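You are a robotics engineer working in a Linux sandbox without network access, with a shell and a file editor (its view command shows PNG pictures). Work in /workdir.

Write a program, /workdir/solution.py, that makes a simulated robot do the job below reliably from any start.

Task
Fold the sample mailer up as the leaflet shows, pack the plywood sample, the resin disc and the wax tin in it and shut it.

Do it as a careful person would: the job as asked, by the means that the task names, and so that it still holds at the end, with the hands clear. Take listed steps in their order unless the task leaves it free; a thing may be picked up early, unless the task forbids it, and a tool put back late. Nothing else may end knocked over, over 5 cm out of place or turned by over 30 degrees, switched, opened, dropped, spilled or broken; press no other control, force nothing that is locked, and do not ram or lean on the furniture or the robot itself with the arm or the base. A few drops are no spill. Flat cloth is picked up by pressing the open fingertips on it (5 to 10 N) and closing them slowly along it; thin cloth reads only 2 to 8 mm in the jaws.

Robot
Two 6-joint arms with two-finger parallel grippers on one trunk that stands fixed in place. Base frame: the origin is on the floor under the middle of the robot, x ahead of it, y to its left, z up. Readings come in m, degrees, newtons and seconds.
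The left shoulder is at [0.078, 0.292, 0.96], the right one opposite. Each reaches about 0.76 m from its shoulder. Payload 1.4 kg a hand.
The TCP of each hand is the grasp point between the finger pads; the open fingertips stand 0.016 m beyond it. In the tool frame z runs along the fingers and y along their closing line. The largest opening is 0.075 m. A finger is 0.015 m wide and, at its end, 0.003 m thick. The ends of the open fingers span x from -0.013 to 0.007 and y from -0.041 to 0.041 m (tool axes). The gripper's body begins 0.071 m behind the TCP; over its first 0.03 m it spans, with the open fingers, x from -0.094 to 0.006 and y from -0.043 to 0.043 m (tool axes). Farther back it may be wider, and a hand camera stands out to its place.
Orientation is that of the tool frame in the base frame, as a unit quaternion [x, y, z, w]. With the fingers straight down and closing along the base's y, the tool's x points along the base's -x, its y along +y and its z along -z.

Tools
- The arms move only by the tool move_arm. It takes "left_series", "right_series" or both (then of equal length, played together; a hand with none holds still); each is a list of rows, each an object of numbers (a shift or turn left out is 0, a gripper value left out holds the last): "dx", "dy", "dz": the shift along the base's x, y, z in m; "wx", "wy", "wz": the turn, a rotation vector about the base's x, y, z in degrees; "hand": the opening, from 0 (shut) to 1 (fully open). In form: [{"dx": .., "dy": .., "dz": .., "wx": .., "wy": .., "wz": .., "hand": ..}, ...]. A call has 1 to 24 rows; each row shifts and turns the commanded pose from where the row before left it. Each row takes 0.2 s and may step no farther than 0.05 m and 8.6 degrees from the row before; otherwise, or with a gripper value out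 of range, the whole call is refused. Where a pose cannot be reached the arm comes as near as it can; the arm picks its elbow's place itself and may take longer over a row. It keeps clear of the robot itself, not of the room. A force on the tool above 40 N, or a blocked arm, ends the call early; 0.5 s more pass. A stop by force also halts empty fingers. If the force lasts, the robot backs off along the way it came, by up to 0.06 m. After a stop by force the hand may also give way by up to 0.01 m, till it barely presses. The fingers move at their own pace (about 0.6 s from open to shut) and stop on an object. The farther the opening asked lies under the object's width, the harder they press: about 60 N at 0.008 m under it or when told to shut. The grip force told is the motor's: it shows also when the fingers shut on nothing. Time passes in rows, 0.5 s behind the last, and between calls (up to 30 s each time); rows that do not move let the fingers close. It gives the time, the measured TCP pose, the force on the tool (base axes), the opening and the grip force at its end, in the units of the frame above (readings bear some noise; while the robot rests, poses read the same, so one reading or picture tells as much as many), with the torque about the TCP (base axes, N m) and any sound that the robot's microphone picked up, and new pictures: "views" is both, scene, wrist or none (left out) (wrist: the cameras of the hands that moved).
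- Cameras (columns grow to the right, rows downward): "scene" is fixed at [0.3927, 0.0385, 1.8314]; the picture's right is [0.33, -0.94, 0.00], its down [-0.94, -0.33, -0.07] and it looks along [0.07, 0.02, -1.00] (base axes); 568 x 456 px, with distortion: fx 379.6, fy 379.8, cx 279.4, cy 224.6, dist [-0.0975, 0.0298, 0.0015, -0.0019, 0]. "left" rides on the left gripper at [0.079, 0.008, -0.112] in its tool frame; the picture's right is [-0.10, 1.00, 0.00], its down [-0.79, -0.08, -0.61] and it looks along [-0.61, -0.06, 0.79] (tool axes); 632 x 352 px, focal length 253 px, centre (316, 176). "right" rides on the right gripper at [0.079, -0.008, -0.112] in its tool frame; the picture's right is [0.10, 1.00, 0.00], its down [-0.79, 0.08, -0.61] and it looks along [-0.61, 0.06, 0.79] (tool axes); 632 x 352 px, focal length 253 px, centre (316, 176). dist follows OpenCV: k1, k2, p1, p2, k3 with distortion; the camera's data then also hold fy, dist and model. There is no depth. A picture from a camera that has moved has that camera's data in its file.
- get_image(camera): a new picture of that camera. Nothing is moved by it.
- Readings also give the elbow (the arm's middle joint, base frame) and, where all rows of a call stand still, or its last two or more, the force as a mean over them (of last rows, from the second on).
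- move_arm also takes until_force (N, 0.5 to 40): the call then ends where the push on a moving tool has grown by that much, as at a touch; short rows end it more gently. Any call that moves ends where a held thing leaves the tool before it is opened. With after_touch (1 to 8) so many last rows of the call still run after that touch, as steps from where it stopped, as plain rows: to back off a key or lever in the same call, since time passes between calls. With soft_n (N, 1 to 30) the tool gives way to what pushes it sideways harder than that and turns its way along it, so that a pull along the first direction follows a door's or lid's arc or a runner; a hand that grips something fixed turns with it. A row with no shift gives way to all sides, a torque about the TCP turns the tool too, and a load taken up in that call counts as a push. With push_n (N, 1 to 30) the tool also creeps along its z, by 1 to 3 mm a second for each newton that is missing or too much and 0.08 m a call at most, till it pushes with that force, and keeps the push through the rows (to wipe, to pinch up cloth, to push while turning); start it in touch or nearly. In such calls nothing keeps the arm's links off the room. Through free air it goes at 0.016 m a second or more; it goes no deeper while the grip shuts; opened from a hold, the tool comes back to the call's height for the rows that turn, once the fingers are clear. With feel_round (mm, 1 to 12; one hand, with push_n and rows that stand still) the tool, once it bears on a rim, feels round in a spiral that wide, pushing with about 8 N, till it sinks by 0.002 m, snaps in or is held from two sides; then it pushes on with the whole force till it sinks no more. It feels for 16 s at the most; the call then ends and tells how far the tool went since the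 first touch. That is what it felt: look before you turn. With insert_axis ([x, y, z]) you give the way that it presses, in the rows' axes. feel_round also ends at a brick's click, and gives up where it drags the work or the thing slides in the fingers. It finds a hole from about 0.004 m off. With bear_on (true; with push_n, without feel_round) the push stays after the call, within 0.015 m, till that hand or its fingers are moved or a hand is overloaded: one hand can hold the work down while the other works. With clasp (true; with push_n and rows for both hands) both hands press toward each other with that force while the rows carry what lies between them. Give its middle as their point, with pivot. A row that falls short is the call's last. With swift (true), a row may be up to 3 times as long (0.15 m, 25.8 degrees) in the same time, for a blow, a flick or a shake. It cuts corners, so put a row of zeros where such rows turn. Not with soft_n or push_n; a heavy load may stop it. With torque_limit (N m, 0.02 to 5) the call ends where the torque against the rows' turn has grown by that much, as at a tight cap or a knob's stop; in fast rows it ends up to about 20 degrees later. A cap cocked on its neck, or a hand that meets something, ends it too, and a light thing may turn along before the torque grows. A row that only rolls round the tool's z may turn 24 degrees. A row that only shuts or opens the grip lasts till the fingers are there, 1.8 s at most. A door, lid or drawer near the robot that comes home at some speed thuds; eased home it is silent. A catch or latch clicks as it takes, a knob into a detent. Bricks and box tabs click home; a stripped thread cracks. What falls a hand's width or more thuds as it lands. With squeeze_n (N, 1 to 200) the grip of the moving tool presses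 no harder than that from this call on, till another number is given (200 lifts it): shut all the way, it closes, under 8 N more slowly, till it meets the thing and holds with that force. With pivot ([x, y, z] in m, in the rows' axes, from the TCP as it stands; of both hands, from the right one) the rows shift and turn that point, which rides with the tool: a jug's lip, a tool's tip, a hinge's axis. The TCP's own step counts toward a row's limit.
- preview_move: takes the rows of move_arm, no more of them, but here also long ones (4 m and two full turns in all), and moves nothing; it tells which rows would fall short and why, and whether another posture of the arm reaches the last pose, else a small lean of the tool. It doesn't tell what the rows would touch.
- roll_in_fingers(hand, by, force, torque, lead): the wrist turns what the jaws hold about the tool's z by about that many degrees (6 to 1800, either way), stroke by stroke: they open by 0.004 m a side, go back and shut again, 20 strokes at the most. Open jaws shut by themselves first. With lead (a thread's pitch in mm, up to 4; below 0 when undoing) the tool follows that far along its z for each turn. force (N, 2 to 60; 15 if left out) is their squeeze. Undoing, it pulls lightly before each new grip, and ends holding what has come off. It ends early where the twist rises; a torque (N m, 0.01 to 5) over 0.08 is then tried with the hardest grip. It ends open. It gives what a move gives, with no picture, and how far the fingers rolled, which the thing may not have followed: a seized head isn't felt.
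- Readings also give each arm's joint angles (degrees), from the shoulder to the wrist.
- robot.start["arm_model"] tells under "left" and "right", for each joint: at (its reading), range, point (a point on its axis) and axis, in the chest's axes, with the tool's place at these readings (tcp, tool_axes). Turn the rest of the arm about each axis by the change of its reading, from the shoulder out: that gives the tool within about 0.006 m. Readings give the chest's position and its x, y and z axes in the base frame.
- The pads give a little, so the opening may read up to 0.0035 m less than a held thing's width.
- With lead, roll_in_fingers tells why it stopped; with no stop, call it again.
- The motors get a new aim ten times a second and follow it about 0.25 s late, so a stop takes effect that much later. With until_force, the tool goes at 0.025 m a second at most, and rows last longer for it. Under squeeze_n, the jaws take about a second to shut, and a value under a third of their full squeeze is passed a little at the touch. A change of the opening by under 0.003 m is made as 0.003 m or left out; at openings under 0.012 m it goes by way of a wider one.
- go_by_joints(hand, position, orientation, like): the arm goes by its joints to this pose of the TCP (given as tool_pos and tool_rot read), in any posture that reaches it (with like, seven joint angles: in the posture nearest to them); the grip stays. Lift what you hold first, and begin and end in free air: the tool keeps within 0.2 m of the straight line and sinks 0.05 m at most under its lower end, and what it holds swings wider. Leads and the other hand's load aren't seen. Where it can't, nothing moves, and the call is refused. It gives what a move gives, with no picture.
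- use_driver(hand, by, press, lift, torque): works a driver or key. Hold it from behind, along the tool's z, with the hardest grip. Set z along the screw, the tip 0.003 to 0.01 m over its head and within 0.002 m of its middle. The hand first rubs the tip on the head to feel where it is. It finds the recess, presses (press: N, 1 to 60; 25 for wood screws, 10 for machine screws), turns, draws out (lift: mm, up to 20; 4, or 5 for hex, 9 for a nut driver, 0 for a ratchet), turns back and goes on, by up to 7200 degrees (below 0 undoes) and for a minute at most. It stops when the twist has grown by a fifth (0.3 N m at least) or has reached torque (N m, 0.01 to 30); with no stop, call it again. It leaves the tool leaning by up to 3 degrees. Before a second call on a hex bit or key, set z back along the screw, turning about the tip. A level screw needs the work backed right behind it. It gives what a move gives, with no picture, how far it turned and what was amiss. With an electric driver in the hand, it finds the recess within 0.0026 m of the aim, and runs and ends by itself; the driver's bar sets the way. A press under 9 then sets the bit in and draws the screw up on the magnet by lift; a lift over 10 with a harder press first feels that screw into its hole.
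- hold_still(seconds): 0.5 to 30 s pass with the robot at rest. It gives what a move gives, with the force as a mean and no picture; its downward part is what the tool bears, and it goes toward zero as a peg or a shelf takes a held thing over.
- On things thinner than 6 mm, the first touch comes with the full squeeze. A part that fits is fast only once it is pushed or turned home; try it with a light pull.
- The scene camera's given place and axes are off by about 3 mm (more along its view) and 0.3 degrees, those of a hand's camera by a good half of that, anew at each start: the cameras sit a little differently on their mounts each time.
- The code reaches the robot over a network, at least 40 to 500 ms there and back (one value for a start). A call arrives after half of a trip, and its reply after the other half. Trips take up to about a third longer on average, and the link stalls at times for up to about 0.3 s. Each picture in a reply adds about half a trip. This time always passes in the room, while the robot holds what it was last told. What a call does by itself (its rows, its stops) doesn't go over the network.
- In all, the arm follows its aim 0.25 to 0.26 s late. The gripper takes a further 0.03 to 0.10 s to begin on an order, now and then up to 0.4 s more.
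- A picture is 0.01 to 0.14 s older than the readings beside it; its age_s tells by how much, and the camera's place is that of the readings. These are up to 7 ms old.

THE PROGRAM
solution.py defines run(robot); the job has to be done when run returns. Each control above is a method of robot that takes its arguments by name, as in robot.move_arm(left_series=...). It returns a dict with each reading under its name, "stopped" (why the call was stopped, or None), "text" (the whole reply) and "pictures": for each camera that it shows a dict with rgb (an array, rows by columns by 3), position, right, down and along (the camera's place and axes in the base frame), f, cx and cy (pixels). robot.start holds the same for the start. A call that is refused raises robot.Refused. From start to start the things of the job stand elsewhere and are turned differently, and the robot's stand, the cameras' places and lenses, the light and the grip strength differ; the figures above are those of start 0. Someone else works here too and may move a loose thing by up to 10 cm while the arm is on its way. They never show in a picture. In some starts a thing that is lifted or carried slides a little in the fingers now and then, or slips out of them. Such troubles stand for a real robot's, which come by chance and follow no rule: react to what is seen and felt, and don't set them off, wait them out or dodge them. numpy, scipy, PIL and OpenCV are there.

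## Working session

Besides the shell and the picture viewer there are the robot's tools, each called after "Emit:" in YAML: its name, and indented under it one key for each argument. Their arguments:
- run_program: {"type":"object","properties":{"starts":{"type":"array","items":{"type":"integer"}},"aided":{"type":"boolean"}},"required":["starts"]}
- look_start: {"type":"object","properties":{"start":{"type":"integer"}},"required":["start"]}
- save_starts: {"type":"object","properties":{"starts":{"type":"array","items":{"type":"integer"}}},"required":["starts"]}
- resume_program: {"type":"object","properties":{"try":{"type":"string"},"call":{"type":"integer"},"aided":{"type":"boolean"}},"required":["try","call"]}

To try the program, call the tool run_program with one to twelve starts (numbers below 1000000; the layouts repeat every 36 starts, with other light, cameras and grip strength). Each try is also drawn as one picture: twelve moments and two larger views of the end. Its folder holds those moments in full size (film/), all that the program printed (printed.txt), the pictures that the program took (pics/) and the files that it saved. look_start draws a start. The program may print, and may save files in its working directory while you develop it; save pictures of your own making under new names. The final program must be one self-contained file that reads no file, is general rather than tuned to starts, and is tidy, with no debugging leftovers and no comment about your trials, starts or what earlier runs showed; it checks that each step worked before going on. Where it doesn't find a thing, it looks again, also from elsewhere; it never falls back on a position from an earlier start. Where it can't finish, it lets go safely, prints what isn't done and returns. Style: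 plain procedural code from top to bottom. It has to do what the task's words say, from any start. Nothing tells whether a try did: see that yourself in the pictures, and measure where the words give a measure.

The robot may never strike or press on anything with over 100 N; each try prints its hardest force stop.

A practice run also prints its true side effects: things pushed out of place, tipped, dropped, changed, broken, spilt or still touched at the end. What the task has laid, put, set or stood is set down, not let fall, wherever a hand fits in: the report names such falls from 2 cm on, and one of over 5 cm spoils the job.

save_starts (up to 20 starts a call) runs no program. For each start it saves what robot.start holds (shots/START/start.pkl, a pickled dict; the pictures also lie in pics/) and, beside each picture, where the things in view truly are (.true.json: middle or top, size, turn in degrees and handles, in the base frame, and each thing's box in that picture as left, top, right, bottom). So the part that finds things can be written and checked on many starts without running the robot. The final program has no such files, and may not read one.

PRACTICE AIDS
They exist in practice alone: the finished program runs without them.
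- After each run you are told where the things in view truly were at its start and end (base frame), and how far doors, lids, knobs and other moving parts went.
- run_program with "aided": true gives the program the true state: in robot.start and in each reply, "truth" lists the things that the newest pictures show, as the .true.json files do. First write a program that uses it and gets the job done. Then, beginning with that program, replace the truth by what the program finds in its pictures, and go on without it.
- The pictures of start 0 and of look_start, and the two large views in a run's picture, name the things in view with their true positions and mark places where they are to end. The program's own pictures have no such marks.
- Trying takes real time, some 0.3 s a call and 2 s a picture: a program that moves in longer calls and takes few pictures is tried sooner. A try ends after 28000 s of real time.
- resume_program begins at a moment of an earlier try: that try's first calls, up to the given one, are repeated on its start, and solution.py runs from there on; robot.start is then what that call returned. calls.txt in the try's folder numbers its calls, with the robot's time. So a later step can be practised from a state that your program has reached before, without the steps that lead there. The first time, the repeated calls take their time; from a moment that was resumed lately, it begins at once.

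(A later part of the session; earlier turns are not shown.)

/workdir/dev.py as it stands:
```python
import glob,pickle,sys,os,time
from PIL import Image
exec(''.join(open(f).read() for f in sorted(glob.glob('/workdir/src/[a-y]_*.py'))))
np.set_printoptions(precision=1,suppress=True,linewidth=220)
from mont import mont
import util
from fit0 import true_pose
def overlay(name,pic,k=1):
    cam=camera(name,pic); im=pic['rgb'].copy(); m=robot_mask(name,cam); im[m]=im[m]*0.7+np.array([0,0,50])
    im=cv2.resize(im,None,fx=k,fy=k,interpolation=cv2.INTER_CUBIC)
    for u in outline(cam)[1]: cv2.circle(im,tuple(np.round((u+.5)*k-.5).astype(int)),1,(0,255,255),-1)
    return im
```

```bash
cd /workdir && cat src/c_move.py src/z_debug.py
```

```text
# ---------------------------------------------------------------- moving
# A pose is (TCP position, tool axes, opening), truly, in the base frame.

def take(reply):
    S["reply"] = reply
    S["clicks"] = S.get("clicks", 0) + reply["text"].count("click")
    return reply


def command_for(hand, position, tool):
    """The pose to ask for so that the hand truly gets to this one."""
    q = inverse(hand, position, tool)
    return forward(hand, q - S["x"][OFFSETS[hand]])[:2]


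def aimed(hand):
    """The true pose that the hand was last sent to."""
    position, tool, opening = S["sent"][hand]
    return (*forward(hand, inverse(hand, position, tool) + S["x"][OFFSETS[hand]])[:2], opening)


def margin(hand, pose):
    """Degrees left to the nearest joint limit at this pose."""
    q = inverse(hand, pose[0], pose[1]) - S["x"][OFFSETS[hand]]
    return min((q - RANGE[:, 0]).min(), (RANGE[:, 1] - q).min())


def move(speed=150.0, **paths):
    """Takes one hand or both through their lists of poses, in step."""
    options = {key: paths.pop(key) for key in list(paths) if key not in HANDS}
    rows = {hand: [] for hand in paths}
    for k in range(max(len(path) for path in paths.values())):
        legs, count = {}, 1.0
        for hand, path in paths.items():
            position, tool, opening = path[min(k, len(path) - 1)]
            position, tool = command_for(hand, position, tool)
            shift, spin = position - S["sent"][hand][0], turn_between(S["sent"][hand][1], tool)
            count = max(count, np.linalg.norm(shift) / (0.2 * speed), np.linalg.norm(spin) / 8.4)
            legs[hand], S["sent"][hand] = (shift, spin, opening), (position, tool, opening)
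        count = int(np.ceil(count - 1e-6))
        for hand, (shift, spin, opening) in legs.items():
            values = [*(shift / count / 1000), *(spin / count), min(1.0, opening / 75)]
            rows[hand] += [dict(zip(("dx", "dy", "dz", "wx", "wy", "wz", "hand"), map(float, values)))] * count
    for first in range(0, max(len(series) for series in rows.values()), 24):
        reply = take(S["robot"].move_arm(**{hand + "_series": series[first:first + 24]
                                            for hand, series in rows.items()}, **options))
        if reply["stopped"] or "out of reach" in reply["text"]:
            for hand in HANDS:
                S["sent"][hand] = (*read_pose(hand), S["sent"][hand][2])
            return False
    return True


def shifted(pose, shift):
    return pose[0] + shift, pose[1], pose[2]


def press(hand, force, stiffness=6.0):
    """Lowers a hand in small steps till it bears on something with this force."""
    top = aimed(hand)
    depth = 0.0
    while depth < 26:
        missing = force - S["reply"][hand + "_force"][2]
        if missing < -4 or missing < 2 and true_arm(hand)[0][2] > top[0][2] - depth + 0.8:
            return
        depth += np.clip(missing / stiffness, 1.0, 3.5)
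        if not go(hand, shifted(top, [0, 0, -depth]), speed=40):
            break
    raise Trouble(f"the {hand} hand finds nothing firm to press on")


def held(heading, lean=0.0, toward=0.0):
    """Tool axes: the camera looks along heading, and the hand leans from upright towards a direction."""
    return turn([-lean * sin(toward), lean * cos(toward), 0]) @ turn([0, 0, heading]) @ DOWN


def at(hand, tip, tool, opening=0.0, finger=0):
    """A pose given in the mailer's frame as for the right hand, mirrored for the left.

    tip is the place of the middle between the fingertips, or, with finger, of the pad's end on that side."""
    position = np.array(tip, float) - tool @ (TIP + [0, finger * opening / 2, 0])
    if hand == "left":
        position, tool = position * [-1, 1, 1], np.diag([-1.0, 1, 1]) @ tool @ np.diag([1.0, -1, 1])
    r, origin = mailer_frame()
    return origin + r @ position, r @ tool, opening


def local(hand, pose, finger=0):
    """Where the fingertip is in this pose, in the terms of at()."""
    r, origin = mailer_frame()
    side = -SIDE[hand]
    return r.T @ (pose[0] + pose[1] @ (TIP + [0, side * finger * pose[2] / 2, 0]) - origin) * [side, 1, 1]


def tip_of(hand, finger=0):
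    return local(hand, (*true_arm(hand)[:2], S["reply"][hand + "_opening"] * 1000), finger)


def look(*names):
    """Takes new pictures and refines the state from them; returns the best share of outline that was matched."""
    best = 0.0
    for name in names:
        picture = S["robot"].get_image(camera=name)["pictures"][name]
        S["pictures"][name] = picture
        best = max(best, use_picture(name, picture))
    return best


def balls(hand, pose):
    """The hand and forearm as balls: centre and radius."""
    position, tool, _ = pose
    _, _, points, axes = forward(hand, inverse(hand, position, tool))
    local = np.array([[-3, 0, 0, 14], [-14, 0, -40, 26], [-20, 22, -86, 30], [-20, -22, -86, 30], [-68, 22, -86, 30],
                      [-68, -22, -86, 30], [-44, 0, -130, 40], [30, 0, -125, 18], [78, 0, -120, 22]], float)
    links = [[*points[4], 45], [*(points[3] + points[4]) / 2, 45], [*(points[4] + 60 * SIDE[hand] * axes[4]), 36]]
    links += [[*(points[3] + (points[2] - points[3]) * k / 5), 45] for k in range(6)]
    return np.vstack([np.c_[position + local[:, :3] @ tool.T, local[:, 3]], links])


def apart(a, b):
    return (np.linalg.norm(a[:, None, :3] - b[:, :3], axis=2) - a[:, 3:] - b[:, 3]).min()


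def reachable(hand, pose):
    """Whether the arm gets to this pose with its joints off their limits and its wrist off the chest."""
    if margin(hand, pose) < 5:
        return False
    wrist = balls(hand, pose)[:12]
    beyond = np.maximum(0, np.c_[wrist[:, 0] - 125, abs(wrist[:, 1]) - 400, abs(wrist[:, 2] - 890) - 30])
    return (np.linalg.norm(beyond, axis=1) - wrist[:, 3]).min() > 25




def go(hand, *poses, speed=150.0, **options):
    return move(speed, **{hand: list(poses)}, **options)


def finger_skin(opening):
    """Points on the surface of both fingers, in the tool frame."""
    z = np.arange(14, -60, -1.5)
    back, thick = (np.interp(-z, (-14, 12, 60), values) for values in ((-5, -25.6, -60), (2.3, 6.4, 24)))
    return np.vstack([np.c_[back + (7 - back) * a, s * (opening / 2 + thick * b), z]
                      for a in (0, 0.33, 0.67, 1) for b in (0, 1) for s in (1, -1)])


def against(hand, panel, spot, angles, tool, gap=0.0, opening=0.0, finger=0, level=False):
    """The pose in which a finger just touches a panel's outer face, its tip opposite a spot of the flat blank.

    As in at(), all is given as for the right hand. With level, the finger is not put lower than the spot."""
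    r, shift = panel_frames(angles)[panel]
    away = -r[:, 2]
    if level and away[2] < 0:
        away = away * [1, 1, 0] / np.hypot(*away[:2])
    skin, ray = finger_skin(opening), r.T @ away
    skin = [*spot, 0] + (skin[finger * skin[:, 1] >= 0] - TIP - [0, finger * opening / 2, 0]) @ (r.T @ tool).T
    backs = -skin[:, 2] / ray[2]
    corners = cv2.convexHull(PANELS[panel][3][:, :2].astype(np.float32))[:, 0]
    runs, offsets = np.roll(corners, -1, 0) - corners, (skin + backs[:, None] * ray)[:, None, :2] - corners
    inside = (runs[:, 0] * offsets[..., 1] - runs[:, 1] * offsets[..., 0] >= 0).all(1)
    return at(hand, r @ [*spot, 0] + shift + away * (backs[inside].max(initial=0) + gap), tool, opening, finger)


def hold(hand, spot, tool, force=22):
    """Presses the card down at a spot, and keeps pressing while the other hand works."""
    go(hand, at(hand, (*spot, 70), tool), at(hand, (*spot, 6), tool))
    press(hand, force)


def let_go(hand, rise=50.0):
    go(hand, shifted(aimed(hand), [0, 0, rise]))


def follow(hand, poses, lead=(0, 0, 0), speed=120):
    """Takes a hand through these poses against a load: each aim leads its pose by what the hand trailed before.

    Returns False, at once, where the hand is blocked."""
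    lead = np.array(lead, float)
    for pose in poses:
        arrived = go(hand, shifted(pose, lead), speed=speed)
        miss = pose[0] - true_arm(hand)[0]
        if S.get('talk'): snap('scene'); say(f'miss {miss} lead {lead}', hand)
        if not arrived or miss[2] < -7:
            return False
        lead = np.clip(lead + 0.8 * miss, [-28, -28, -7], [28, 28, 10])
    return True
# ==== development only
import pickle, copy, time, os
np.set_printoptions(precision=1, suppress=True, linewidth=220)
LOG=[]; MOVES=[]; T0=time.time()
SHORT={'front wall':'front','back wall':'back','lid':'lid','tuck flap':'flap'}
for _h in HANDS:
    SHORT.update({_h+' '+a:_h+' '+b for a,b in (('front ear','front ear'),('back ear','back ear'),('lid wing','wing'),('outer wall','outer'),('wall top','top'),('inner wall','inner'))})
def abbr(n): return ''.join(w[0] for w in n.split()).upper() if ' ' in n else n
def truth_of(r):
    T={t['name']:t for t in (r.get('truth') or [])}
    return T,{SHORT[k[14:]]:t['now'] for k,t in T.items() if k[14:] in SHORT}
def say(tag,*hands,**kw):
    r=S['reply']; T,A=truth_of(r); m=T.get('sample mailer')
    print(f"#{S.get('n',0)} {r['time']:.0f}s/{time.time()-T0:.0f} {tag}",*[f"{h[0].upper()} {tip_of(h,kw.get('finger',0))} F{np.array(r[h+'_force'])} o{r[h+'_opening']*1000:.0f}" for h in hands],
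          ' '.join(f"{abbr(k)}={A[k]:.1f}" for k in CREASES if k in A and abs(A[k])>=0.3), (f"M{np.array(m['centre'])*1000} {m['yaw']:.0f} t{m['tilt']}" if m else ''),flush=True)
def est(tag=''):
    sd=np.sqrt(np.diag(S['cov']))[FOLDS]
    print('   est',tag,S['x'][POSE],' '.join(f"{abbr(k)}={a:.0f}~{s:.0f}" for (k,a),s in zip(folds().items(),sd) if abs(a)>=2),flush=True)
_take=take
def take(reply):
    S['n']=S.get('n',0)+1
    extra=[x for x in reply['text'].split('\n') if x and not x.startswith(('left_','right_','time','chest','stops so far')) and 'joints allow' not in x]
    if any('as much as was asked' in x for x in extra): pass
    elif extra or reply['stopped']: print('   !!',S['n'],[x[:260] for x in extra] or reply['stopped'],flush=True)
    MOVES.append((S['n'],copy.deepcopy(S['sent']),{k:v for k,v in reply.items() if k!='pictures'},S['x'].copy()))
    return _take(reply)
_use=use_picture
def use_picture(name,picture):
    S['n']=S.get('n',0)+1
    before=(S['x'].copy(),S['cov'].copy(),dict(S['grey']))
    share=_use(name,picture)
    LOG.append(dict(n=S['n'],name=name,picture=picture,reply={k:v for k,v in S['reply'].items() if k!='pictures'},before=before,x=S['x'].copy(),share=share))
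    if share<0.7: print('   pic',S['n'],name,round(share,2))
    return share
def checkpoint():
    pickle.dump({k:v for k,v in S.items() if k!='robot'},open(f"state_{S['n']}.pkl",'wb')); print('   checkpoint',S['n'],flush=True)
def restore(robot,path):
    S.update(pickle.load(open(path,'rb'))); S['robot']=robot; S['reply']=dict(S['reply'],**{k:v for k,v in robot.start.items() if k!='pictures'}) if 'left_tool_pos' in robot.start else S['reply']
def aided_start(robot):
    start_state(); S.update(robot=robot,reply=robot.start,pictures={},n=0)
    S['sent']={h:(*read_pose(h),75.0) for h in HANDS}
    m=truth_of(robot.start)[0]['sample mailer']
    for j,v in enumerate([m['centre'][0]*1000,m['centre'][1]*1000,m['yaw']]): reset(j,v,0.6)
def snap(*names):
    for n in names:
        r=S['robot'].get_image(camera=n); S['n']+=1
        if 'truth' in r: S['reply']=dict(S['reply'],truth=r['truth'])
def run(robot):
    try: experiment(robot)
    finally: pickle.dump(LOG,open('log.pkl','wb')); pickle.dump(MOVES,open('moves.pkl','wb'))
def sync():
    """aided: take mailer pose and folds from the truth"""
    T,A=truth_of(S['reply']); m=T.get('sample mailer')
    if m:
        for j,v in enumerate([m['centre'][0]*1000,m['centre'][1]*1000,m['yaw']]): reset(j,v,0.6)
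    expect(A,0.5)
def rewind(robot,run,state,n):
    """state of an earlier checkpoint, with the commands and estimate of call n of that run"""
    restore(robot,f'/workdir/runs/{state}')
    m=[m for m in pickle.load(open(f'/workdir/runs/{run}/moves.pkl','rb')) if m[0]<=n][-1]
    S['sent'],S['x'],S['n']=m[1],m[3],n
    if 'left_tool_pos' not in robot.start or robot.start['time']==0: S['reply']=m[2]
```

```bash
cd /workdir && cat src/f_fold.py; cat exp.py
```

```text
# ---------------------------------------------------------------- folding

def wait(seconds):
    take(S["robot"].hold_still(seconds=seconds))


def poke(hand, name, y, tool, lift, enough):
    """Gets a flat panel to stand off the table, by a push on its edge and a quick lift through the given places."""
    def pad(x, z):
        return at(hand, (x, y, z), tool, 60, -1)

    edge = 135.5 if name == "wing" else 219.0
    go(hand, pad(edge + 8, 45))
    look(hand)
    for push in (18, 20, 22, 24):
        go(hand, pad(edge + 7, 5))
        press(hand, 10, 4)
        level = tip_of(hand, -1)[2]
        go(hand, pad(edge + 6, level), pad(edge - 4, level), pad(edge - push, level - 1.2), speed=40)
        say(f'push {push} level {level:.1f}', hand, finger=-1)
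        go(hand, *[pad(x - push, z + level) for x, z in lift], speed=250)
        wait(2)
        say('up', hand, finger=-1)
        go(hand, pad(edge, lift[-1][1]), pad(edge + 12, 45))
        expect({hand + " " + name: 16}, 12)
        if name == "top":
            expect({hand + " outer": 2, hand + " inner": 2}, 3)
        may_have_slid(1.5, 0.7)
        look(hand)
        say('free', hand, finger=-1); est()
        if free_edge(hand, "wing" if name == "wing" else "inner", edge)[2] > enough:
            return
    raise Trouble(f"the {hand} {name} did not come up")


def free_edge(hand, panel, x):
    """Where the point of a panel is now that lay at this x when flat."""
    r, shift = panel_frames(own_folds(hand))["right " + panel]
    return r @ [x, 160 if panel == "wing" else 0, 0] + shift


def lid_tool(angle):
    return held(*[np.interp(angle, [0, 40, 75, 110, 146], values) for values in
                  ([65, 62, 85, 130, 170], [52, 52, 48, 42, 35], [-25, -27, -10, 10, 20])])


def lift_by_wing(hand, crease, angle):
    """Slides a finger under the raised wing to its root, and bends the blank up about a crease that is held down."""
    tool = held(80, 54, -12)

    def root(lift, x=80):
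        return at(hand, turn([lift, 0, 0]) @ [x, 165 - crease, 0] + [0, crease, 0], tool)

    go(hand, at(hand, (150, 165, 60), tool), at(hand, (146, 165, 5), tool))
    go(hand, at(hand, (89, 165, 5), tool), speed=60)
    say('wedged', hand)
    go(hand, root(5, 84), *map(root, np.linspace(12, angle, 7)), speed=120)
    wait(3)
    snap('scene'); say('lifted', hand)
    go(hand, *map(root, np.linspace(angle, 22, 6)[1:]))
    go(hand, root(18, 150))


def own_folds(hand, **changes):
    """The creases' angles with this hand's end of the box taken as the right one."""
    angles = {name.replace(hand, "right"): angle for name, angle in folds().items() if OTHER[hand] not in name}
    return {**angles, **{name if name in PANELS else "right " + name.replace("_", " "): angle
                         for name, angle in changes.items()}}


def ear_tool(name, angle):
    if name == "front ear":
        return held(45, 33, -10)
    return held(*[np.interp(angle, [0, 45, 90, 120, 155], values) for values in
                  ([45, 45, 45, 48, 55], [43, 41, 42, 42, 42], [-15, -18, -55, -80, -92])])


def fold_ear(hand, name):
    """Sweeps an ear round till it nearly lies on its wall, so that it springs back to square."""
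    def pose(angle, gap=0.0):
        return against(hand, "right " + name, (122, -64 if name == "front ear" else 66),
                       own_folds(hand, **{name: angle}), ear_tool(name, angle), gap)

    r, _ = mailer_frame()
    outward = r @ [-SIDE[hand], 0, 0]
    start = folds()[hand + " " + name]
    go(hand, shifted(pose(start, 10), 50 * outward + [0, 0, 50]), pose(start, 10))
    say('before', hand)
    follow(hand, map(pose, (25, 50, 75, 100, 122, 142, 157, 160)))
    wait(3)
    say('held', hand)
    go(hand, *[pose(angle, 4) for angle in (135, 110, 85, 65)])
    go(hand, shifted(pose(65, 4), 50 * outward + [0, 0, 50]))
    expect({hand + " " + name: 92}, 8)


def push_front(hand, angles, seconds):
    """Bends the front wall in through these angles."""
    tool = held(180, 38, 0)

    def pose(angle, gap=0.0):
        spot = (38, -46.5 - np.interp(angle, [28, 60, 90], [26, 38, 47]))
        return against(hand, "front", spot, own_folds(hand, front=angle), tool, gap, level=True)

    start = folds()["front"]
    go(hand, shifted(pose(start, 12), [0, 0, 50]), pose(start, 12))
    follow(hand, map(pose, angles), mailer_frame()[0] @ [0, 12 if start < 50 else 3, 0])
    wait(seconds)
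    say('held', hand)
    go(hand, *[pose(angle, 4) for angle in (130, 110, 90, 70) if angle < angles[-1]])
    go(hand, at(hand, (100, -100, 90), tool))
    expect({"front": 81}, 4)


def push_back(hand, angles, seconds):
    """Bends the back wall in through these angles, by a push on the far corner of the flap."""
    def pose(angle, gap=0.0):
        bent = np.interp(angle, [start, start + 20], [0, 10 if start < 55 else 4])
        return against(hand, "flap", (64, 215), own_folds(hand, back=angle, lid=bent), lid_tool(angle), gap)

    start, outward = folds()["back"], mailer_frame()[0] @ [-SIDE[hand], 0, 0]
    go(hand, at(hand, (200, 60, 150), lid_tool(start)), shifted(pose(start, 14), 100 * outward), pose(start, 14))
    follow(hand, map(pose, angles))
    wait(seconds)
    say('held', hand)
    go(hand, *[pose(angle, 4) for angle in (125, 105, 85, 65) if angle < angles[-1]])
    go(hand, shifted(pose(65, 4), 110 * outward))
    expect({"back": 79, "lid": 2}, 4)


def tilted(tilt, lean=30):
    """Jaws across a side wall, the hand tilted outward, and leaning to the front to keep clear of the lid."""
    return turn([0, tilt, 0]) @ held(90, lean, -90)


def crease_side(hand):
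    """Stands a side's inner wall up by a push on its edge, and bends it far back, so that it stays square."""
    def pad(x, z, tilt):
        return at(hand, (x, -20, z), tilted(tilt, 26), 70, -1)

    poke(hand, "top", -20, tilted(6, 26), [(210, 30), (197, 62)], 9)
    x, _, z = free_edge(hand, "inner", 219)
    z = max(6, z - 8)
    go(hand, pad(x + 12, z, 20), pad(x - 3, z, 20))
    go(hand, pad(194, max(z, 26), 20), pad(181, 46, 20), pad(163, 56, 22))
    snap('scene'); say('up', hand, finger=-1)
    go(hand, pad(147, 47, 28), pad(129, 41, 32), pad(113, 31, 35), pad(107, 20, 35))
    wait(3)
    snap('scene'); say('over', hand, finger=-1)
    go(hand, pad(125, 36, 35), pad(150, 48, 28), pad(180, 45, 10))
    expect({hand + " top": 88, hand + " inner": 5, hand + " outer": 2}, 6)


def raise_side(hand):
    """Lifts the outer wall by the standing inner wall, so that it stays off the table."""
    def grip(outer, opening=0.0):
        tilt = -0.1 * outer
        tip = 98.2 + 58 * cos(outer) + 36 * sin(tilt), -14, 1.3 + 58 * sin(outer) + 36 * cos(tilt)
        return at(hand, tip, tilted(tilt), opening)

    go(hand, grip(0, 44))
    go(hand, grip(0), squeeze_n=30)
    say('gripped', hand)
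    go(hand, *map(grip, (15, 30, 45, 60, 76)))
    wait(2)
    snap('scene'); say('raised', hand)
    go(hand, *map(grip, (60, 45)))
    go(hand, grip(45, 50), squeeze_n=200)
    go(hand, at(hand, (135, -15, 125), tilted(0), 46), at(hand, (190, -15, 120), tilted(25), 46))
    expect({hand + " outer": 42, hand + " top": 66, hand + " inner": 0}, 8)


def roll_side(hand):
    """Takes the side's top between the jaws, rolls it over the ears and squeezes the tab into its slot."""
    def jaws(x, z, tilt, opening):
        return at(hand, (x, -8 - tilt / 6, z), tilted(tilt, 31 - tilt / 7), opening, -1)

    go(hand, jaws(215, 50, 52, 54), jaws(176, 18, 52, 54), jaws(150, 15, 52, 54))
    snap('scene'); say('before', hand, finger=-1)
    if not follow(hand, [jaws(*values) for values in (
            (134, 28, 52, 54), (115, 43, 52, 54), (100, 48, 50, 54), (99, 48, 38, 54), (100, 44, 20, 52), (102, 38, 2, 46),
            (103, 28, 0, 36), (103, 22, 0, 24))]):
        raise Trouble('blocked')
    clicks = S["clicks"]
    go(hand, at(hand, (95, -7, 21), tilted(0), 24))
    go(hand, at(hand, (95, -7, 21), tilted(0), 0), squeeze_n=45)
    say('squeezed', hand)
    go(hand, at(hand, (95, -7, 21), tilted(0), 12), squeeze_n=200)
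    wall = tip_of(hand)[0]
    go(hand, at(hand, (wall, -7, 21), tilted(0), 30))
    snap('scene'); say(f'open {wall}', hand)
    seat(hand, wall)


def seat(hand, wall):
    go(hand, at(hand, (wall, -7, 78), tilted(0), 30), at(hand, (wall - 2, -7, 78), tilted(0)))
    go(hand, at(hand, (wall - 2, -7, 64), tilted(0)))
    press(hand, 10, 4)
    snap('scene'); say('pressed', hand)
    go(hand, at(hand, (wall, -10, 90), tilted(0)), at(hand, (170, -10, 110), tilted(15)))
    expect({hand + " " + name: 90 for name in ("outer", "top", "inner")}, 3)
    expect({hand + " " + name: 90 for name in ("front ear", "back ear")}, 1)
    expect({"front": 88, "back": 87}, 2)


def experiment(robot):
    restore(robot,'/workdir/runs/050_start15/state_319.pkl'); S['talk']=1
    b,a='left','right'; T=held(90,45,-75)
    go(b,at(b,(180,-20,110),tilted(10),70),at(b,(135,0,115),T))
    go(b,*[at(b,(87+40*cos(k),48-40*sin(k)+6,115),T) for k in (40,20,0,-20,-40,-55)])
    wait(2); snap('scene'); say('wing back',b)
    go(b,at(b,(135,0,115),T),at(b,(165,-14,110),tilted(0),44))
    snap('scene'); say('wing free',b)
    raise_side(b)
    snap('scene'); say('free',b); checkpoint()
    roll_side(b)
    snap('scene'); say('free',b)
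    let_go(a,80); go(a,at(a,(190,-20,120),tilted(10,24),70))
    may_have_slid(4,1.5); look('left','right','scene'); est(); checkpoint()
```

```bash
cd /workdir && ls v runs/051_start15 runs/051_start15/pics | head -80; cat runs/051_start15/printed.txt | cut -c1-260; cat mock.py opt.py chk.py
```

```text
runs/051_start15:
calls.txt
film
film.png
log.pkl
moves.pkl
pics
printed.txt
solution.py
state_334.pkl

runs/051_start15/pics:
373_scene.json
373_scene.png
377_scene.json
377_scene.png
379_scene.json
379_scene.png
384_scene.json
384_scene.png
388_scene.json
388_scene.png
390_scene.json
390_scene.png
392_scene.json
392_scene.png
394_scene.json
394_scene.png
396_scene.json
396_scene.png
398_scene.json
398_scene.png
400_scene.json
400_scene.png
402_scene.json
402_scene.png
404_scene.json
404_scene.png
406_scene.json
406_scene.png

v:
a.png
b.png
blank.npy
m0.png
m1.png
m2.png
m3.png
ri.npy
#323 398s/63 wing back L [111.6  81.8 112.7] F[-2.1  0.9  0.4] o0 front=88.4 back=86.6 lid=-4.1 LBE=83.1 LW=-27.4 LI=4.2 RFE=89.3 RBE=89.3 RO=89.5 RT=94.7 RI=84.7 M[412.  89. 741.] -95 t0
#325 400s/69 wing free L [167.3 -15.4 109.6] F[-4.2  0.7 -0.6] o44 front=88.4 back=87.3 lid=-1.4 LFE=87.6 LW=-3.8 LI=4.2 RFE=89.3 RBE=89.3 RO=89.5 RT=94.7 RI=84.7 M[412.  89. 741.] -95 t0
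#327 405s/77 gripped L [160.1 -13.8  37.6] F[2.1 0.  1.3] o2 front=88.4 back=87.4 LFE=87.6 LT=87.6 LI=2.7 RFE=89.4 RBE=89.3 RO=89.5 RT=94.7 RI=84.7 M[412.  89. 741.] -95 t0
#330 409s/89 raised L [113.8 -17.6  91.6] F[-3.2  2.8 -1.4] o2 front=88.4 back=87.7 LFE=87.6 LO=68.9 LT=34.1 LI=-3.2 RFE=89.4 RBE=89.4 RO=89.5 RT=94.8 RI=84.7 M[412.  90. 741.] -94 t0
#334 414s/99 free L [190.6 -16.4 118.4] F[-0.4 -0.8  1.7] o46 front=88.4 back=88.1 lid=-1.3 LT=60.0 LI=1.2 RFE=89.4 RBE=89.4 RO=89.5 RT=94.8 RI=84.5 M[412.  90. 741.] -94 t0
   checkpoint 334
#336 416s/105 before L [150.3 -18.7  14. ] F[0.2 4.4 2.8] o54 front=88.4 back=88.1 LFE=89.2 LO=53.4 LT=107.0 LI=3.9 RFE=89.4 RBE=89.4 RO=89.5 RT=94.8 RI=84.5 M[412.  90. 741.] -94 t0
#338 417s/108 miss [ 0.8 -1.8  1.7] lead [0. 0. 0.] L [119.1 -17.6  47.6] F[ 2.2  2.8 -3.1] o54 front=88.4 LFE=87.7 LBE=83.9 LO=48.8 LT=101.2 LI=4.7 RFE=89.4 RBE=89.4 RO=89.5 RT=94.8 RI=84.5 M[412.  90. 741.] -94 t0
#340 419s/113 miss [ 0.9 -3.6  2.9] lead [ 0.7 -1.4  1.4] L [102.2 -17.6  61.2] F[ 4.6  4.  -5.1] o54 front=88.5 LFE=87.7 LBE=87.3 LO=72.7 LT=79.1 LI=3.9 RFE=89.4 RBE=89.4 RO=89.5 RT=94.8 RI=84.5 M[412.  90. 741.] -94 t0
#342 420s/116 miss [-1.  -4.5  1.5] lead [ 1.4 -4.3  3.7] L [ 87.6 -15.2  66.8] F[ 2.4  5.9 -3.4] o54 front=88.5 LFE=90.6 LBE=90.4 LO=90.4 LT=78.6 LI=3.8 RFE=89.4 RBE=89.4 RO=89.5 RT=94.8 RI=84.5 M[413.  90. 741.] -94 t0
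#344 421s/120 miss [ 0.3 -3.7  0.9] lead [ 0.6 -7.9  4.9] L [ 82.  -14.6  63.3] F[-2.8  5.9  1.8] o54 front=88.5 LFE=90.6 LBE=90.4 LO=90.4 LT=78.6 LI=3.8 RFE=89.4 RBE=89.4 RO=89.5 RT=94.8 RI=84.5 M[413.  90. 741.] -94 t0
#346 423s/125 miss [ 2.2 -0.9 -2.3] lead [  0.9 -10.8   5.6] L [ 77.  -13.6  55. ] F[-4.6  6.   2. ] o51 front=88.5 LFE=90.5 LBE=90.2 LO=90.4 LT=90.9 LI=4.3 RFE=89.4 RBE=89.4 RO=89.5 RT=94.8 RI=84.5 M[413.  90. 741.] -94 t0
#348 424s/130 miss [ 2.1  2.7 -3.5] lead [  2.6 -11.5   3.8] L [ 76.7 -10.6  42.3] F[-4.7  4.6  2.7] o46 front=88.5 LFE=90.0 LBE=90.0 LO=90.4 LT=100.0 LI=20.9 RFE=89.4 RBE=89.4 RO=89.5 RT=94.8 RI=84.5 M[413.  90. 741.] -94 t0
#350 426s/135 miss [-3.3  3.7 -1.4] lead [ 4.3 -9.4  1. ] L [81.7 -4.7 29.4] F[1.5 0.4 1.6] o36 front=88.5 LFE=90.0 LBE=90.0 LO=90.4 LT=99.7 LI=44.0 RFE=89.4 RBE=89.4 RO=89.5 RT=94.8 RI=84.5 M[413.  90. 741.] -94 t0
   !! 351 ['stopped in row 1 (left hand): the held thing left the tool; the commanded pose is now the measured one']
#352 428s/141 miss [-4.9  1.8 -2.1] lead [ 1.7 -6.4 -0.1] L [89.5 -2.9 24.2] F[-0.9  1.6  1.2] o24 front=88.4 LFE=89.3 LBE=89.3 LO=89.0 LT=94.1 LI=67.6 RFE=89.4 RBE=89.4 RO=89.5 RT=94.8 RI=84.5 M[413.  90. 741.] -94 t0
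Traceback (most recent call last):
  File "solution.py", line 891, in run
    try: experiment(robot)
         ~~~~~~~~~~^^^^^^^
  File "solution.py", line 917, in experiment
    roll_side(b)
    ~~~~~~~~~^^^
  File "solution.py", line 822, in roll_side
    raise Trouble('blocked')
<run_path>.Trouble: blocked
# mock.py [x y yaw] : runs solution.py on a kinematic robot; tells reach, chest, table, hand-hand and (with -p) panel gaps
import sys,os,pickle,numpy as np,traceback
args=[a for a in sys.argv[1:] if not a.startswith('-') or a[1].isdigit()]; PAN='-p' in sys.argv; VERB='-v' in sys.argv
pose=[float(a) for a in args[:3]] if args else [393,75,-89]
os.makedirs('/tmp/mock',exist_ok=True); os.chdir('/tmp/mock')
exec(open('/workdir/solution.py').read())
_c=open('/workdir/chk.py').read(); exec(_c[_c.index('from scipy.spatial'):_c.index('def place(')])
class Mock:
    class Refused(Exception): pass
    def __init__(s):
        s.start=pickle.load(open('/workdir/shots/15/start.pkl','rb')); s.t=0; s.n=0; s.f=dict(left=0,right=0)
        s.start['truth']=[dict(name='sample mailer',centre=[pose[0]/1000,pose[1]/1000,.741],yaw=pose[2],tilt=0)]
        s.p={h:[np.array(s.start[h+'_tool_pos'])*1000,Rotation.from_quat(s.start[h+'_tool_rot']).as_matrix(),75.] for h in HANDS}
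    def reply(s,stopped=None):
        r=dict(s.start,time=s.t,stopped=stopped,text='',pictures={})
        for h,(p,t,o) in s.p.items():
            low=min((p+t@(TIP+[0,f*o/2,0]))[2] for f in(1,-1))-TABLE; s.f[h]=max(0,2-low)*5; p=p+[0,0,max(0,2-low)]
            r.update({h+'_force':[0,0,s.f[h]],h+'_tool_pos':p/1000,h+'_tool_rot':Rotation.from_matrix(t).as_quat(),h+'_opening':o/1000,h+'_joint angles':np.insert(inverse(h,p,t),2,0)})
        return r
    def move_arm(s,**k):
        ser={h:k[h+'_series'] for h in HANDS if h+'_series' in k}; n=max(map(len,ser.values())); assert 1<=n<=24
        s.t+=.6; worst={}; stop=None
        def note(key,v,lim):
            if v<lim: worst[key]=min(worst.get(key,99),round(v))
        for i in range(n):
            s.t+=.2
            for h,rows in ser.items():
                r=rows[i]; d=np.array([r.get(a,0) for a in('dx','dy','dz')])*1000; w=np.array([r.get(a,0) for a in('wx','wy','wz')],float)
                assert np.linalg.norm(d)<=50.01 and np.linalg.norm(w)<=8.6,(d,w)
                P=s.p[h]; P[0]=P[0]+d; P[1]=turn(w)@P[1]; P[2]=r.get('hand',P[2]/75)*75
                low=min((P[0]+P[1]@(TIP+[0,f*P[2]/2,0]))[2] for f in(1,-1))-TABLE
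                if 'until_force' in k and low<0: P[0][2]-=low; stop='touch'
                if 'push_n' in k and low<15: P[0][2]-=low-3
                q=inverse(h,P[0],P[1]); m=np.minimum(q-RANGE[:,0],RANGE[:,1]-q); note(f'{h[0]} j{m.argmin()+1}',m.min(),10)
                if i%2==0 or i==n-1:
                    c=chest_gap(h,P); note(f'{h[0]} chest {c[1]}',c[0],32); c=table_gap(h,P); note(f'{h[0]} table {c[1]}',c[0],12)
                    if PAN:
                        for kk,v in panel_gaps(h,P,{**folds(),**LIVE},4).items(): note(f'{h[0]} {kk}',v,4)
            if i%2==0 or i==n-1:
                if apart(balls('left',s.p['left']),balls('right',s.p['right']))<45:
                    g=hands_gap(s.p['left'],s.p['right']); note(f'hands {g[1]}-{g[2]}',g[0],28)
            if stop: break
        for key in [k for k,v in worst.items() if k.endswith('/finger') and v>=-1 and any(w in k for w in ('bottom',))]: del worst[key]
        if worst:
            st=[f"{f.name}:{f.lineno}" for f in traceback.extract_stack() if f.filename=='<string>' and f.name not in('move','go','run')][-2:]
            print('  WARN',st,worst)
        return s.reply(stop)
    def hold_still(s,seconds): s.t+=seconds; return s.reply()
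    def get_image(s,camera): s.t+=.3; return dict(s.reply(),pictures=s.start['pictures'])
LIVE={}
_against=against; _expect=expect; _follow=follow; FOLLOWING=[0]
def against(hand,panel,spot,angles,*a,**k):
    if FOLLOWING[0]: LIVE.clear(); LIVE.update({n.replace('right',hand):v for n,v in angles.items()})
    return _against(hand,panel,spot,angles,*a,**k)
def follow(*a,**k):
    FOLLOWING[0]=1; r=_follow(*a,**k); FOLLOWING[0]=0; LIVE.clear(); return r
def use_picture(name,picture): return 1.0
if not VERB: say=est=lambda *a,**k:None
checkpoint=lambda:None
_press=press
def press(hand,*a,**k):
    if tip_of(hand)[2]<30: _press(hand,*a,**k)
_restore=restore
def restore(robot,path):
    _restore(robot,path); S['x'][19:]=0
    for h in HANDS: robot.p[h]=[*map(np.array,S['sent'][h][:2]),S['sent'][h][2]]
    if args: S['x'][POSE]=pose
    S['reply']=robot.reply()
m=Mock(); run(m); print('mock ok, sim time',round(m.t))
# search of tool orientations: best(posefn, angles, ignore)
exec(open('/workdir/chk.py').read())
def sparse(op,_c={}):
    op=round(op/5)*5
    if op not in _c:
        H=hand_hulls(op); f=np.vstack([hull_pts(h,7) for h in H[1:]]); b=hull_pts(H[0],13)
        _c[op]=np.vstack([np.c_[f,np.zeros(len(f))],np.c_[b,np.zeros(len(b))],line(np.array([-44,0,-125.]),np.array([-44,0,-166.]),38,3),line(np.array([0,0,-130.]),np.array([85,-8,-120.]),16,6)])
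    return _c[op]
def gaps(pose,angles,ignore=()):
    r,o=mailer_frame(); P=sparse(pose[2]); W=((pose[0]+P[:,:3]@pose[1].T)-o)@r; out={}
    for n,(a,b) in panel_frames(angles).items():
        if n in ignore: continue
        poly=PANELS[n][3][:,:2]
        if n=='front': poly=poly[[0,-3,-2,-1]]
        e=np.roll(poly,-1,0)-poly; nn=np.c_[e[:,1],-e[:,0]]/np.linalg.norm(e,axis=1)[:,None]
        l=(W-b)@a; d2=((l[:,None,:2]-poly)*nn).sum(2).max(1); dz=abs(l[:,2]-CARD/2)-CARD/2
        out[n]=(np.hypot(np.maximum(d2,0),np.maximum(dz,0))-P[:,3]).min()
    return out
def contact(pose,angles,panel):
    """flat coordinates of the nearest finger point on the panel"""
    r,o=mailer_frame(); W=((pose[0]+finger_skin(pose[2])@pose[1].T)-o)@r; a,b=panel_frames(angles)[panel]; l=(W-b)@a
    poly=cv2.convexHull(PANELS[panel][3][:,:2].astype(np.float32))[:,0]; e=np.roll(poly,-1,0)-poly; nn=np.c_[e[:,1],-e[:,0]]/np.linalg.norm(e,axis=1)[:,None]
    d2=((l[:,None,:2]-poly)*nn).sum(2).max(1); dz=abs(l[:,2]-CARD/2)-CARD/2
    return l[np.hypot(np.maximum(d2,0),np.maximum(dz,0)).argmin(),:2]
def margins(posefn,tool,places=((400,0,-90),(325,0,-90))):
    m=99
    for p in places:
        S['x'][POSE]=p; P=posefn(tool); m=min(m,margin('right',P)); 
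        if not reachable('right',P): m=min(m,0)
    return m
# offline clearance checks
exec(open('/workdir/dev.py').read())
from scipy.spatial import cKDTree, ConvexHull
def hull_pts(P,step=5):
    out=[]
    for tri in ConvexHull(P,qhull_options='QJ').simplices:
        a,b,c=P[tri]; n=int(max(np.linalg.norm(a-b),np.linalg.norm(a-c),np.linalg.norm(b-c))/step)+1
        for i in range(n+1):
            for j in range(n+1-i): out.append(a+(b-a)*i/n+(c-a)*j/n)
    out=np.array(out); return out[np.unique(np.round(out/3),axis=0,return_index=True)[1]]
_HP={}
def hand_pts(op):
    op=round(op/3)*3
    if op not in _HP:
        H=hand_hulls(op); _HP[op]=(hull_pts(H[0],7),np.vstack([hull_pts(h,4) for h in H[1:]]))
    return _HP[op]
def line(a,b,r,n=10): return np.c_[np.linspace(a,b,n),np.full(n,r)]
def arm_spheres(hand,pose):
    p,t,op=pose; q=inverse(hand,p,t); _,_,J,AX=forward(hand,q); body,fing=hand_pts(op); s=SIDE[hand]
    L=lambda v:p+t@np.array(v,float)
    return {'finger':np.c_[p+fing@t.T,np.zeros(len(fing))],'body':np.c_[p+body@t.T,np.zeros(len(body))],
      'motor':line(L([-44,0,-125]),J[4],38),'cam':line(L([0,0,-130]),L([85,8*s,-120]),16),'yawmotor':line(J[4]+AX[4]*s*35,J[4]+AX[4]*s*64,33,4),'wrist':line(J[4],J[3],42),'fore':line(J[2],J[3],42,20),'upper':line(J[1],J[2],45,20)}
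def gap(A,B):
    if A[0,3]==0 and B[0,3]==0: return cKDTree(A[:,:3]).query(B[:,:3])[0].min()
    return cKDTree(A[:,:3]).query(B[:,:3])[0].min()-A[0,3]-B[0,3]
def hands_gap(pl,pr):
    A,B=arm_spheres('left',pl),arm_spheres('right',pr)
    return min((gap(a,b),ka,kb) for ka,a in A.items() for kb,b in B.items())
def chest_gap(hand,pose):
    A=arm_spheres(hand,pose); best=[]
    for k,a in A.items():
        if k in('upper',): continue
        d=np.maximum(0,np.maximum(np.array([-130,-400,860])-a[:,:3],a[:,:3]-[125,400,920])); best.append(((np.linalg.norm(d,axis=1)-a[:,3]).min(),k))
    return min(best)
def table_gap(hand,pose):
    return min(((a[:,2]-a[:,3]).min()-TABLE,k) for k,a in arm_spheres(hand,pose).items() if k!='finger')
def panel_gaps(hand,pose,angles,limit=10):
    r,o=mailer_frame(); F=panel_frames(angles); out={}
    A=arm_spheres(hand,pose)
    for n,(a,b) in F.items():
        poly=PANELS[n][3][:,:2]; e=np.roll(poly,-1,0)-poly; nn=np.c_[e[:,1],-e[:,0]]/np.linalg.norm(e,axis=1)[:,None]
        if n=='front': poly=poly[[0,-3,-2,-1]]; e=np.roll(poly,-1,0)-poly; nn=np.c_[e[:,1],-e[:,0]]/np.linalg.norm(e,axis=1)[:,None]
        for k,P in A.items():
            l=((P[:,:3]-o)@r-b)@a
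            d2=((l[:,None,:2]-poly)*nn).sum(2).max(1); dz=abs(l[:,2]-CARD/2)-CARD/2
            d=np.where((d2<0)&(dz<0),np.maximum(d2,dz),np.hypot(np.maximum(d2,0),np.maximum(dz,0)))-P[:,3]
            if d.min()<limit: out[n+'/'+k]=round(float(d.min()))
    return out
def place(x,y,yaw):
    start_state(); S['x'][POSE]=x,y,yaw
def report(tag,angles=None,**poses):
    txt=tag+': '
    for h,p in poses.items():
        q=inverse(h,p[0],p[1]); m=np.minimum(q-RANGE[:,0],RANGE[:,1]-q); c=chest_gap(h,p); t=table_gap(h,p)
        txt+=f"{h[0].upper()} m{m.min():.0f}(j{m.argmin()+1})"+(f" chest{c[0]:.0f}{c[1]}" if c[0]<60 else '')+(f" table{t[0]:.0f}{t[1]}" if t[0]<30 else '')+' '
        if angles is not None: txt+=str(panel_gaps(h,p,angles))+' '
    if len(poses)==2:
        g=hands_gap(poses['left'],poses['right']); txt+=f"hands {g[0]:.0f} {g[1]}-{g[2]}"
    print(txt)

def tipm(hand,pose,finger=0):
    r,o=mailer_frame(); s=-SIDE[hand]
    return r.T@(pose[0]+pose[1]@(TIP+[0,s*finger*pose[2]/2,0])-o)*[s,1,1]
def mir(A): return {k.replace('right','LL').replace('left','right').replace('LL','left'):v for k,v in A.items()}
```

View /workdir/start0/pics/000_scene.png

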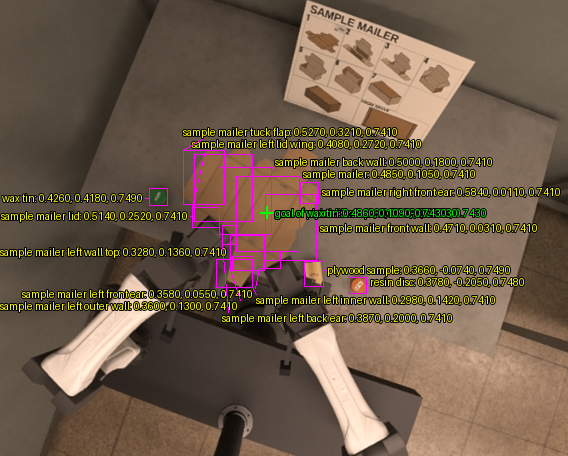

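```bash
cd /workdir && cat util.py | head -50; python3 - <<'E'
import cv2,numpy as np,glob
# find the sharpest leaflet view among saved wrist pictures
import os
for f in sorted(glob.glob('runs/05[01]_start15/pics/*_left.png')+glob.glob('runs/04*_start15/pics/*_right.png'))[:20]: print(f)
E
ls shots/15 shots/15/pics
```

```text
import json,pickle,numpy as np,cv2
from PIL import Image
def truth(s):
    T={}
    for c in ['scene','left','right']:
        for t in json.load(open(f'shots/{s}/pics/000_{c}.true.json'))['things']: T[t['name']]=t
    return T
def start(s): return pickle.load(open(f'shots/{s}/start.pkl','rb'))
def project(cam,P):
    P=np.asarray(P,float); d=P-np.array(cam['position'])
    z=d@np.array(cam['along']); x=d@np.array(cam['right'])/z; y=d@np.array(cam['down'])/z
    if cam.get('dist') is not None:
        k1,k2,p1,p2,k3=cam['dist']; r2=x*x+y*y; g=1+k1*r2+k2*r2**2+k3*r2**3
        x,y=x*g+2*p1*x*y+p2*(r2+2*x*x),y*g+p1*(r2+2*y*y)+2*p2*x*y
    return np.stack([cam['f']*x+cam['cx'],cam.get('fy',cam['f'])*y+cam['cy']],-1)
def rect(cam,c,yaw,xr,yr,res,z=0.743):
    xs=np.arange(xr[0],xr[1],res); ys=np.arange(yr[1],yr[0],-res)
    X,Y=np.meshgrid(xs,ys); a=np.radians(yaw)
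    P=np.stack([c[0]+X*np.cos(a)-Y*np.sin(a),c[1]+X*np.sin(a)+Y*np.cos(a),np.full_like(X,z)],-1)
    uv=project(cam,P).astype(np.float32)
    return cv2.remap(cam['rgb'],uv[...,0],uv[...,1],cv2.INTER_CUBIC)
runs/040_start15/pics/261_right.png
runs/040_start15/pics/300_right.png
runs/041_start15/pics/262_right.png
runs/042_start15/pics/262_right.png
runs/042_start15/pics/298_right.png
runs/043_start15/pics/323_right.png
runs/044_start15/pics/262_right.png
runs/044_start15/pics/270_right.png
runs/045_start15/pics/324_right.png
runs/046_start15/pics/327_right.png
runs/047_start15/pics/328_right.png
runs/047_start15/pics/344_right.png
runs/048_start15/pics/345_right.png
runs/049_start15/pics/346_right.png
runs/050_start15/pics/355_left.png
runs/050_start15/pics/364_left.png
shots/15:
pics
start.pkl

shots/15/pics:
000_left.json
000_left.png
000_left.true.json
000_right.json
000_right.png
000_right.true.json
000_scene.json
000_scene.png
000_scene.true.json
```

```bash
cd /workdir && python3 - <<'E'
import cv2,numpy as np,glob
ims=[]
for s in (0,15,13,21,30,24):
    im=cv2.imread(f'shots/{s}/pics/000_scene.png'); ims.append(im)
cv2.imwrite('v/a.png',np.vstack([np.hstack(ims[:3]),np.hstack(ims[3:])]))
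im=cv2.imread('shots/0/pics/000_scene.png')[0:150,275:480]
cv2.imwrite('v/b.png',cv2.resize(im,None,fx=6,fy=6,interpolation=cv2.INTER_CUBIC))
E
ls start0 start0/pics; python3 -c "
import json
for t in json.load(open('/workdir/shots/15/pics/000_scene.true.json'))['things']: print({k:v for k,v in t.items() if k!='box'})" | cut -c1-330
```

```text
start0:
pics

start0/pics:
000_left.json
000_left.png
000_right.json
000_right.png
000_scene.json
000_scene.png
{'name': 'sample mailer', 'centre': [0.393, 0.075, 0.741], 'size': [0.196, 0.093, 0.003], 'yaw': -89.0, 'tilt': 0, 'foot_top_z': [0.74, 0.743]}
{'name': 'plywood sample', 'centre': [0.452, -0.227, 0.749], 'size': [0.045, 0.07, 0.018], 'yaw': -45.0, 'tilt': 0, 'foot_top_z': [0.74, 0.758]}
{'name': 'sample mailer inside', 'top': [0.397, 0.075, 0.743], 'size': [0.152, 0.066], 'yaw': -89.0}
{'name': 'resin disc', 'centre': [0.531, -0.104, 0.748], 'size': [0.044, 0.042, 0.016], 'yaw': 92.0, 'tilt': 0, 'foot_top_z': [0.74, 0.756]}
{'name': 'wax tin', 'centre': [0.273, 0.337, 0.749], 'size': [0.048, 0.046, 0.018], 'yaw': 83.0, 'tilt': 0, 'foot_top_z': [0.74, 0.758]}
{'name': 'sample mailer right front ear', 'centre': [0.32, -0.041, 0.741], 'handles': [[0.324, -0.055, 0.741]], 'moves': 'turns', 'axis': [-1.0, -0.01, 0.0], 'pivot': [0.318, -0.021, 0.741], 'now': -0.0, 'shut_open': [90.0, 0.0]}
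{'name': 'sample mailer left front ear', 'centre': [0.318, 0.189, 0.741], 'handles': [[0.322, 0.204, 0.741]], 'moves': 'turns', 'axis': [1.0, 0.01, 0.0], 'pivot': [0.316, 0.169, 0.741], 'now': -0.0, 'shut_open': [90.0, 0.0]}
{'name': 'sample mailer left outer wall', 'centre': [0.392, 0.202, 0.741], 'moves': 'turns', 'axis': [1.0, 0.01, 0.0], 'pivot': [0.392, 0.173, 0.741], 'now': -0.0, 'shut_open': [90.0, 0.0]}
{'name': 'sample mailer right outer wall', 'centre': [0.394, -0.053, 0.741], 'moves': 'turns', 'axis': [-1.0, -0.01, 0.0], 'pivot': [0.394, -0.023, 0.741], 'now': -0.0, 'shut_open': [90.0, 0.0]}
{'name': 'sample mailer right wall top', 'centre': [0.395, -0.085, 0.741], 'moves': 'turns', 'axis': [-1.0, -0.01, 0.0], 'pivot': [0.395, -0.081, 0.741], 'now': -0.0, 'shut_open': [90.0, 0.0]}
{'name': 'sample mailer left wall top', 'centre': [0.392, 0.235, 0.741], 'moves': 'turns', 'axis': [1.0, 0.01, 0.0], 'pivot': [0.392, 0.231, 0.741], 'now': -0.0, 'shut_open': [90.0, 0.0]}
{'name': 'sample mailer right inner wall', 'centre': [0.395, -0.116, 0.741], 'handles': [[0.395, -0.137, 0.741]], 'moves': 'turns', 'axis': [-1.0, -0.01, 0.0], 'pivot': [0.395, -0.088, 0.741], 'now': -0.0, 'shut_open': [90.0, 0.0]}
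{'name': 'sample mailer front wall', 'centre': [0.318, 0.074, 0.741], 'moves': 'turns', 'axis': [-0.01, 1.0, 0.0], 'pivot': [0.347, 0.074, 0.741], 'now': 0.0, 'shut_open': [90.0, 0.0]}
{'name': 'sample mailer left inner wall', 'centre': [0.391, 0.266, 0.741], 'handles': [[0.391, 0.287, 0.741]], 'moves': 'turns', 'axis': [1.0, 0.01, 0.0], 'pivot': [0.391, 0.238, 0.741], 'now': -0.0, 'shut_open': [90.0, 0.0]}
{'name': 'sample mailer left back ear', 'centre': [0.466, 0.191, 0.741], 'handles': [[0.462, 0.205, 0.741]], 'moves': 'turns', 'axis': [1.0, 0.01, 0.0], 'pivot': [0.468, 0.171, 0.741], 'now': 0.0, 'shut_open': [90.0, 0.0]}
{'name': 'sample mailer back wall', 'centre': [0.469, 0.076, 0.741], 'moves': 'turns', 'axis': [0.01, -1.0, 0.0], 'pivot': [0.44, 0.075, 0.741], 'now': -0.0, 'shut_open': [90.0, 0.0]}
```

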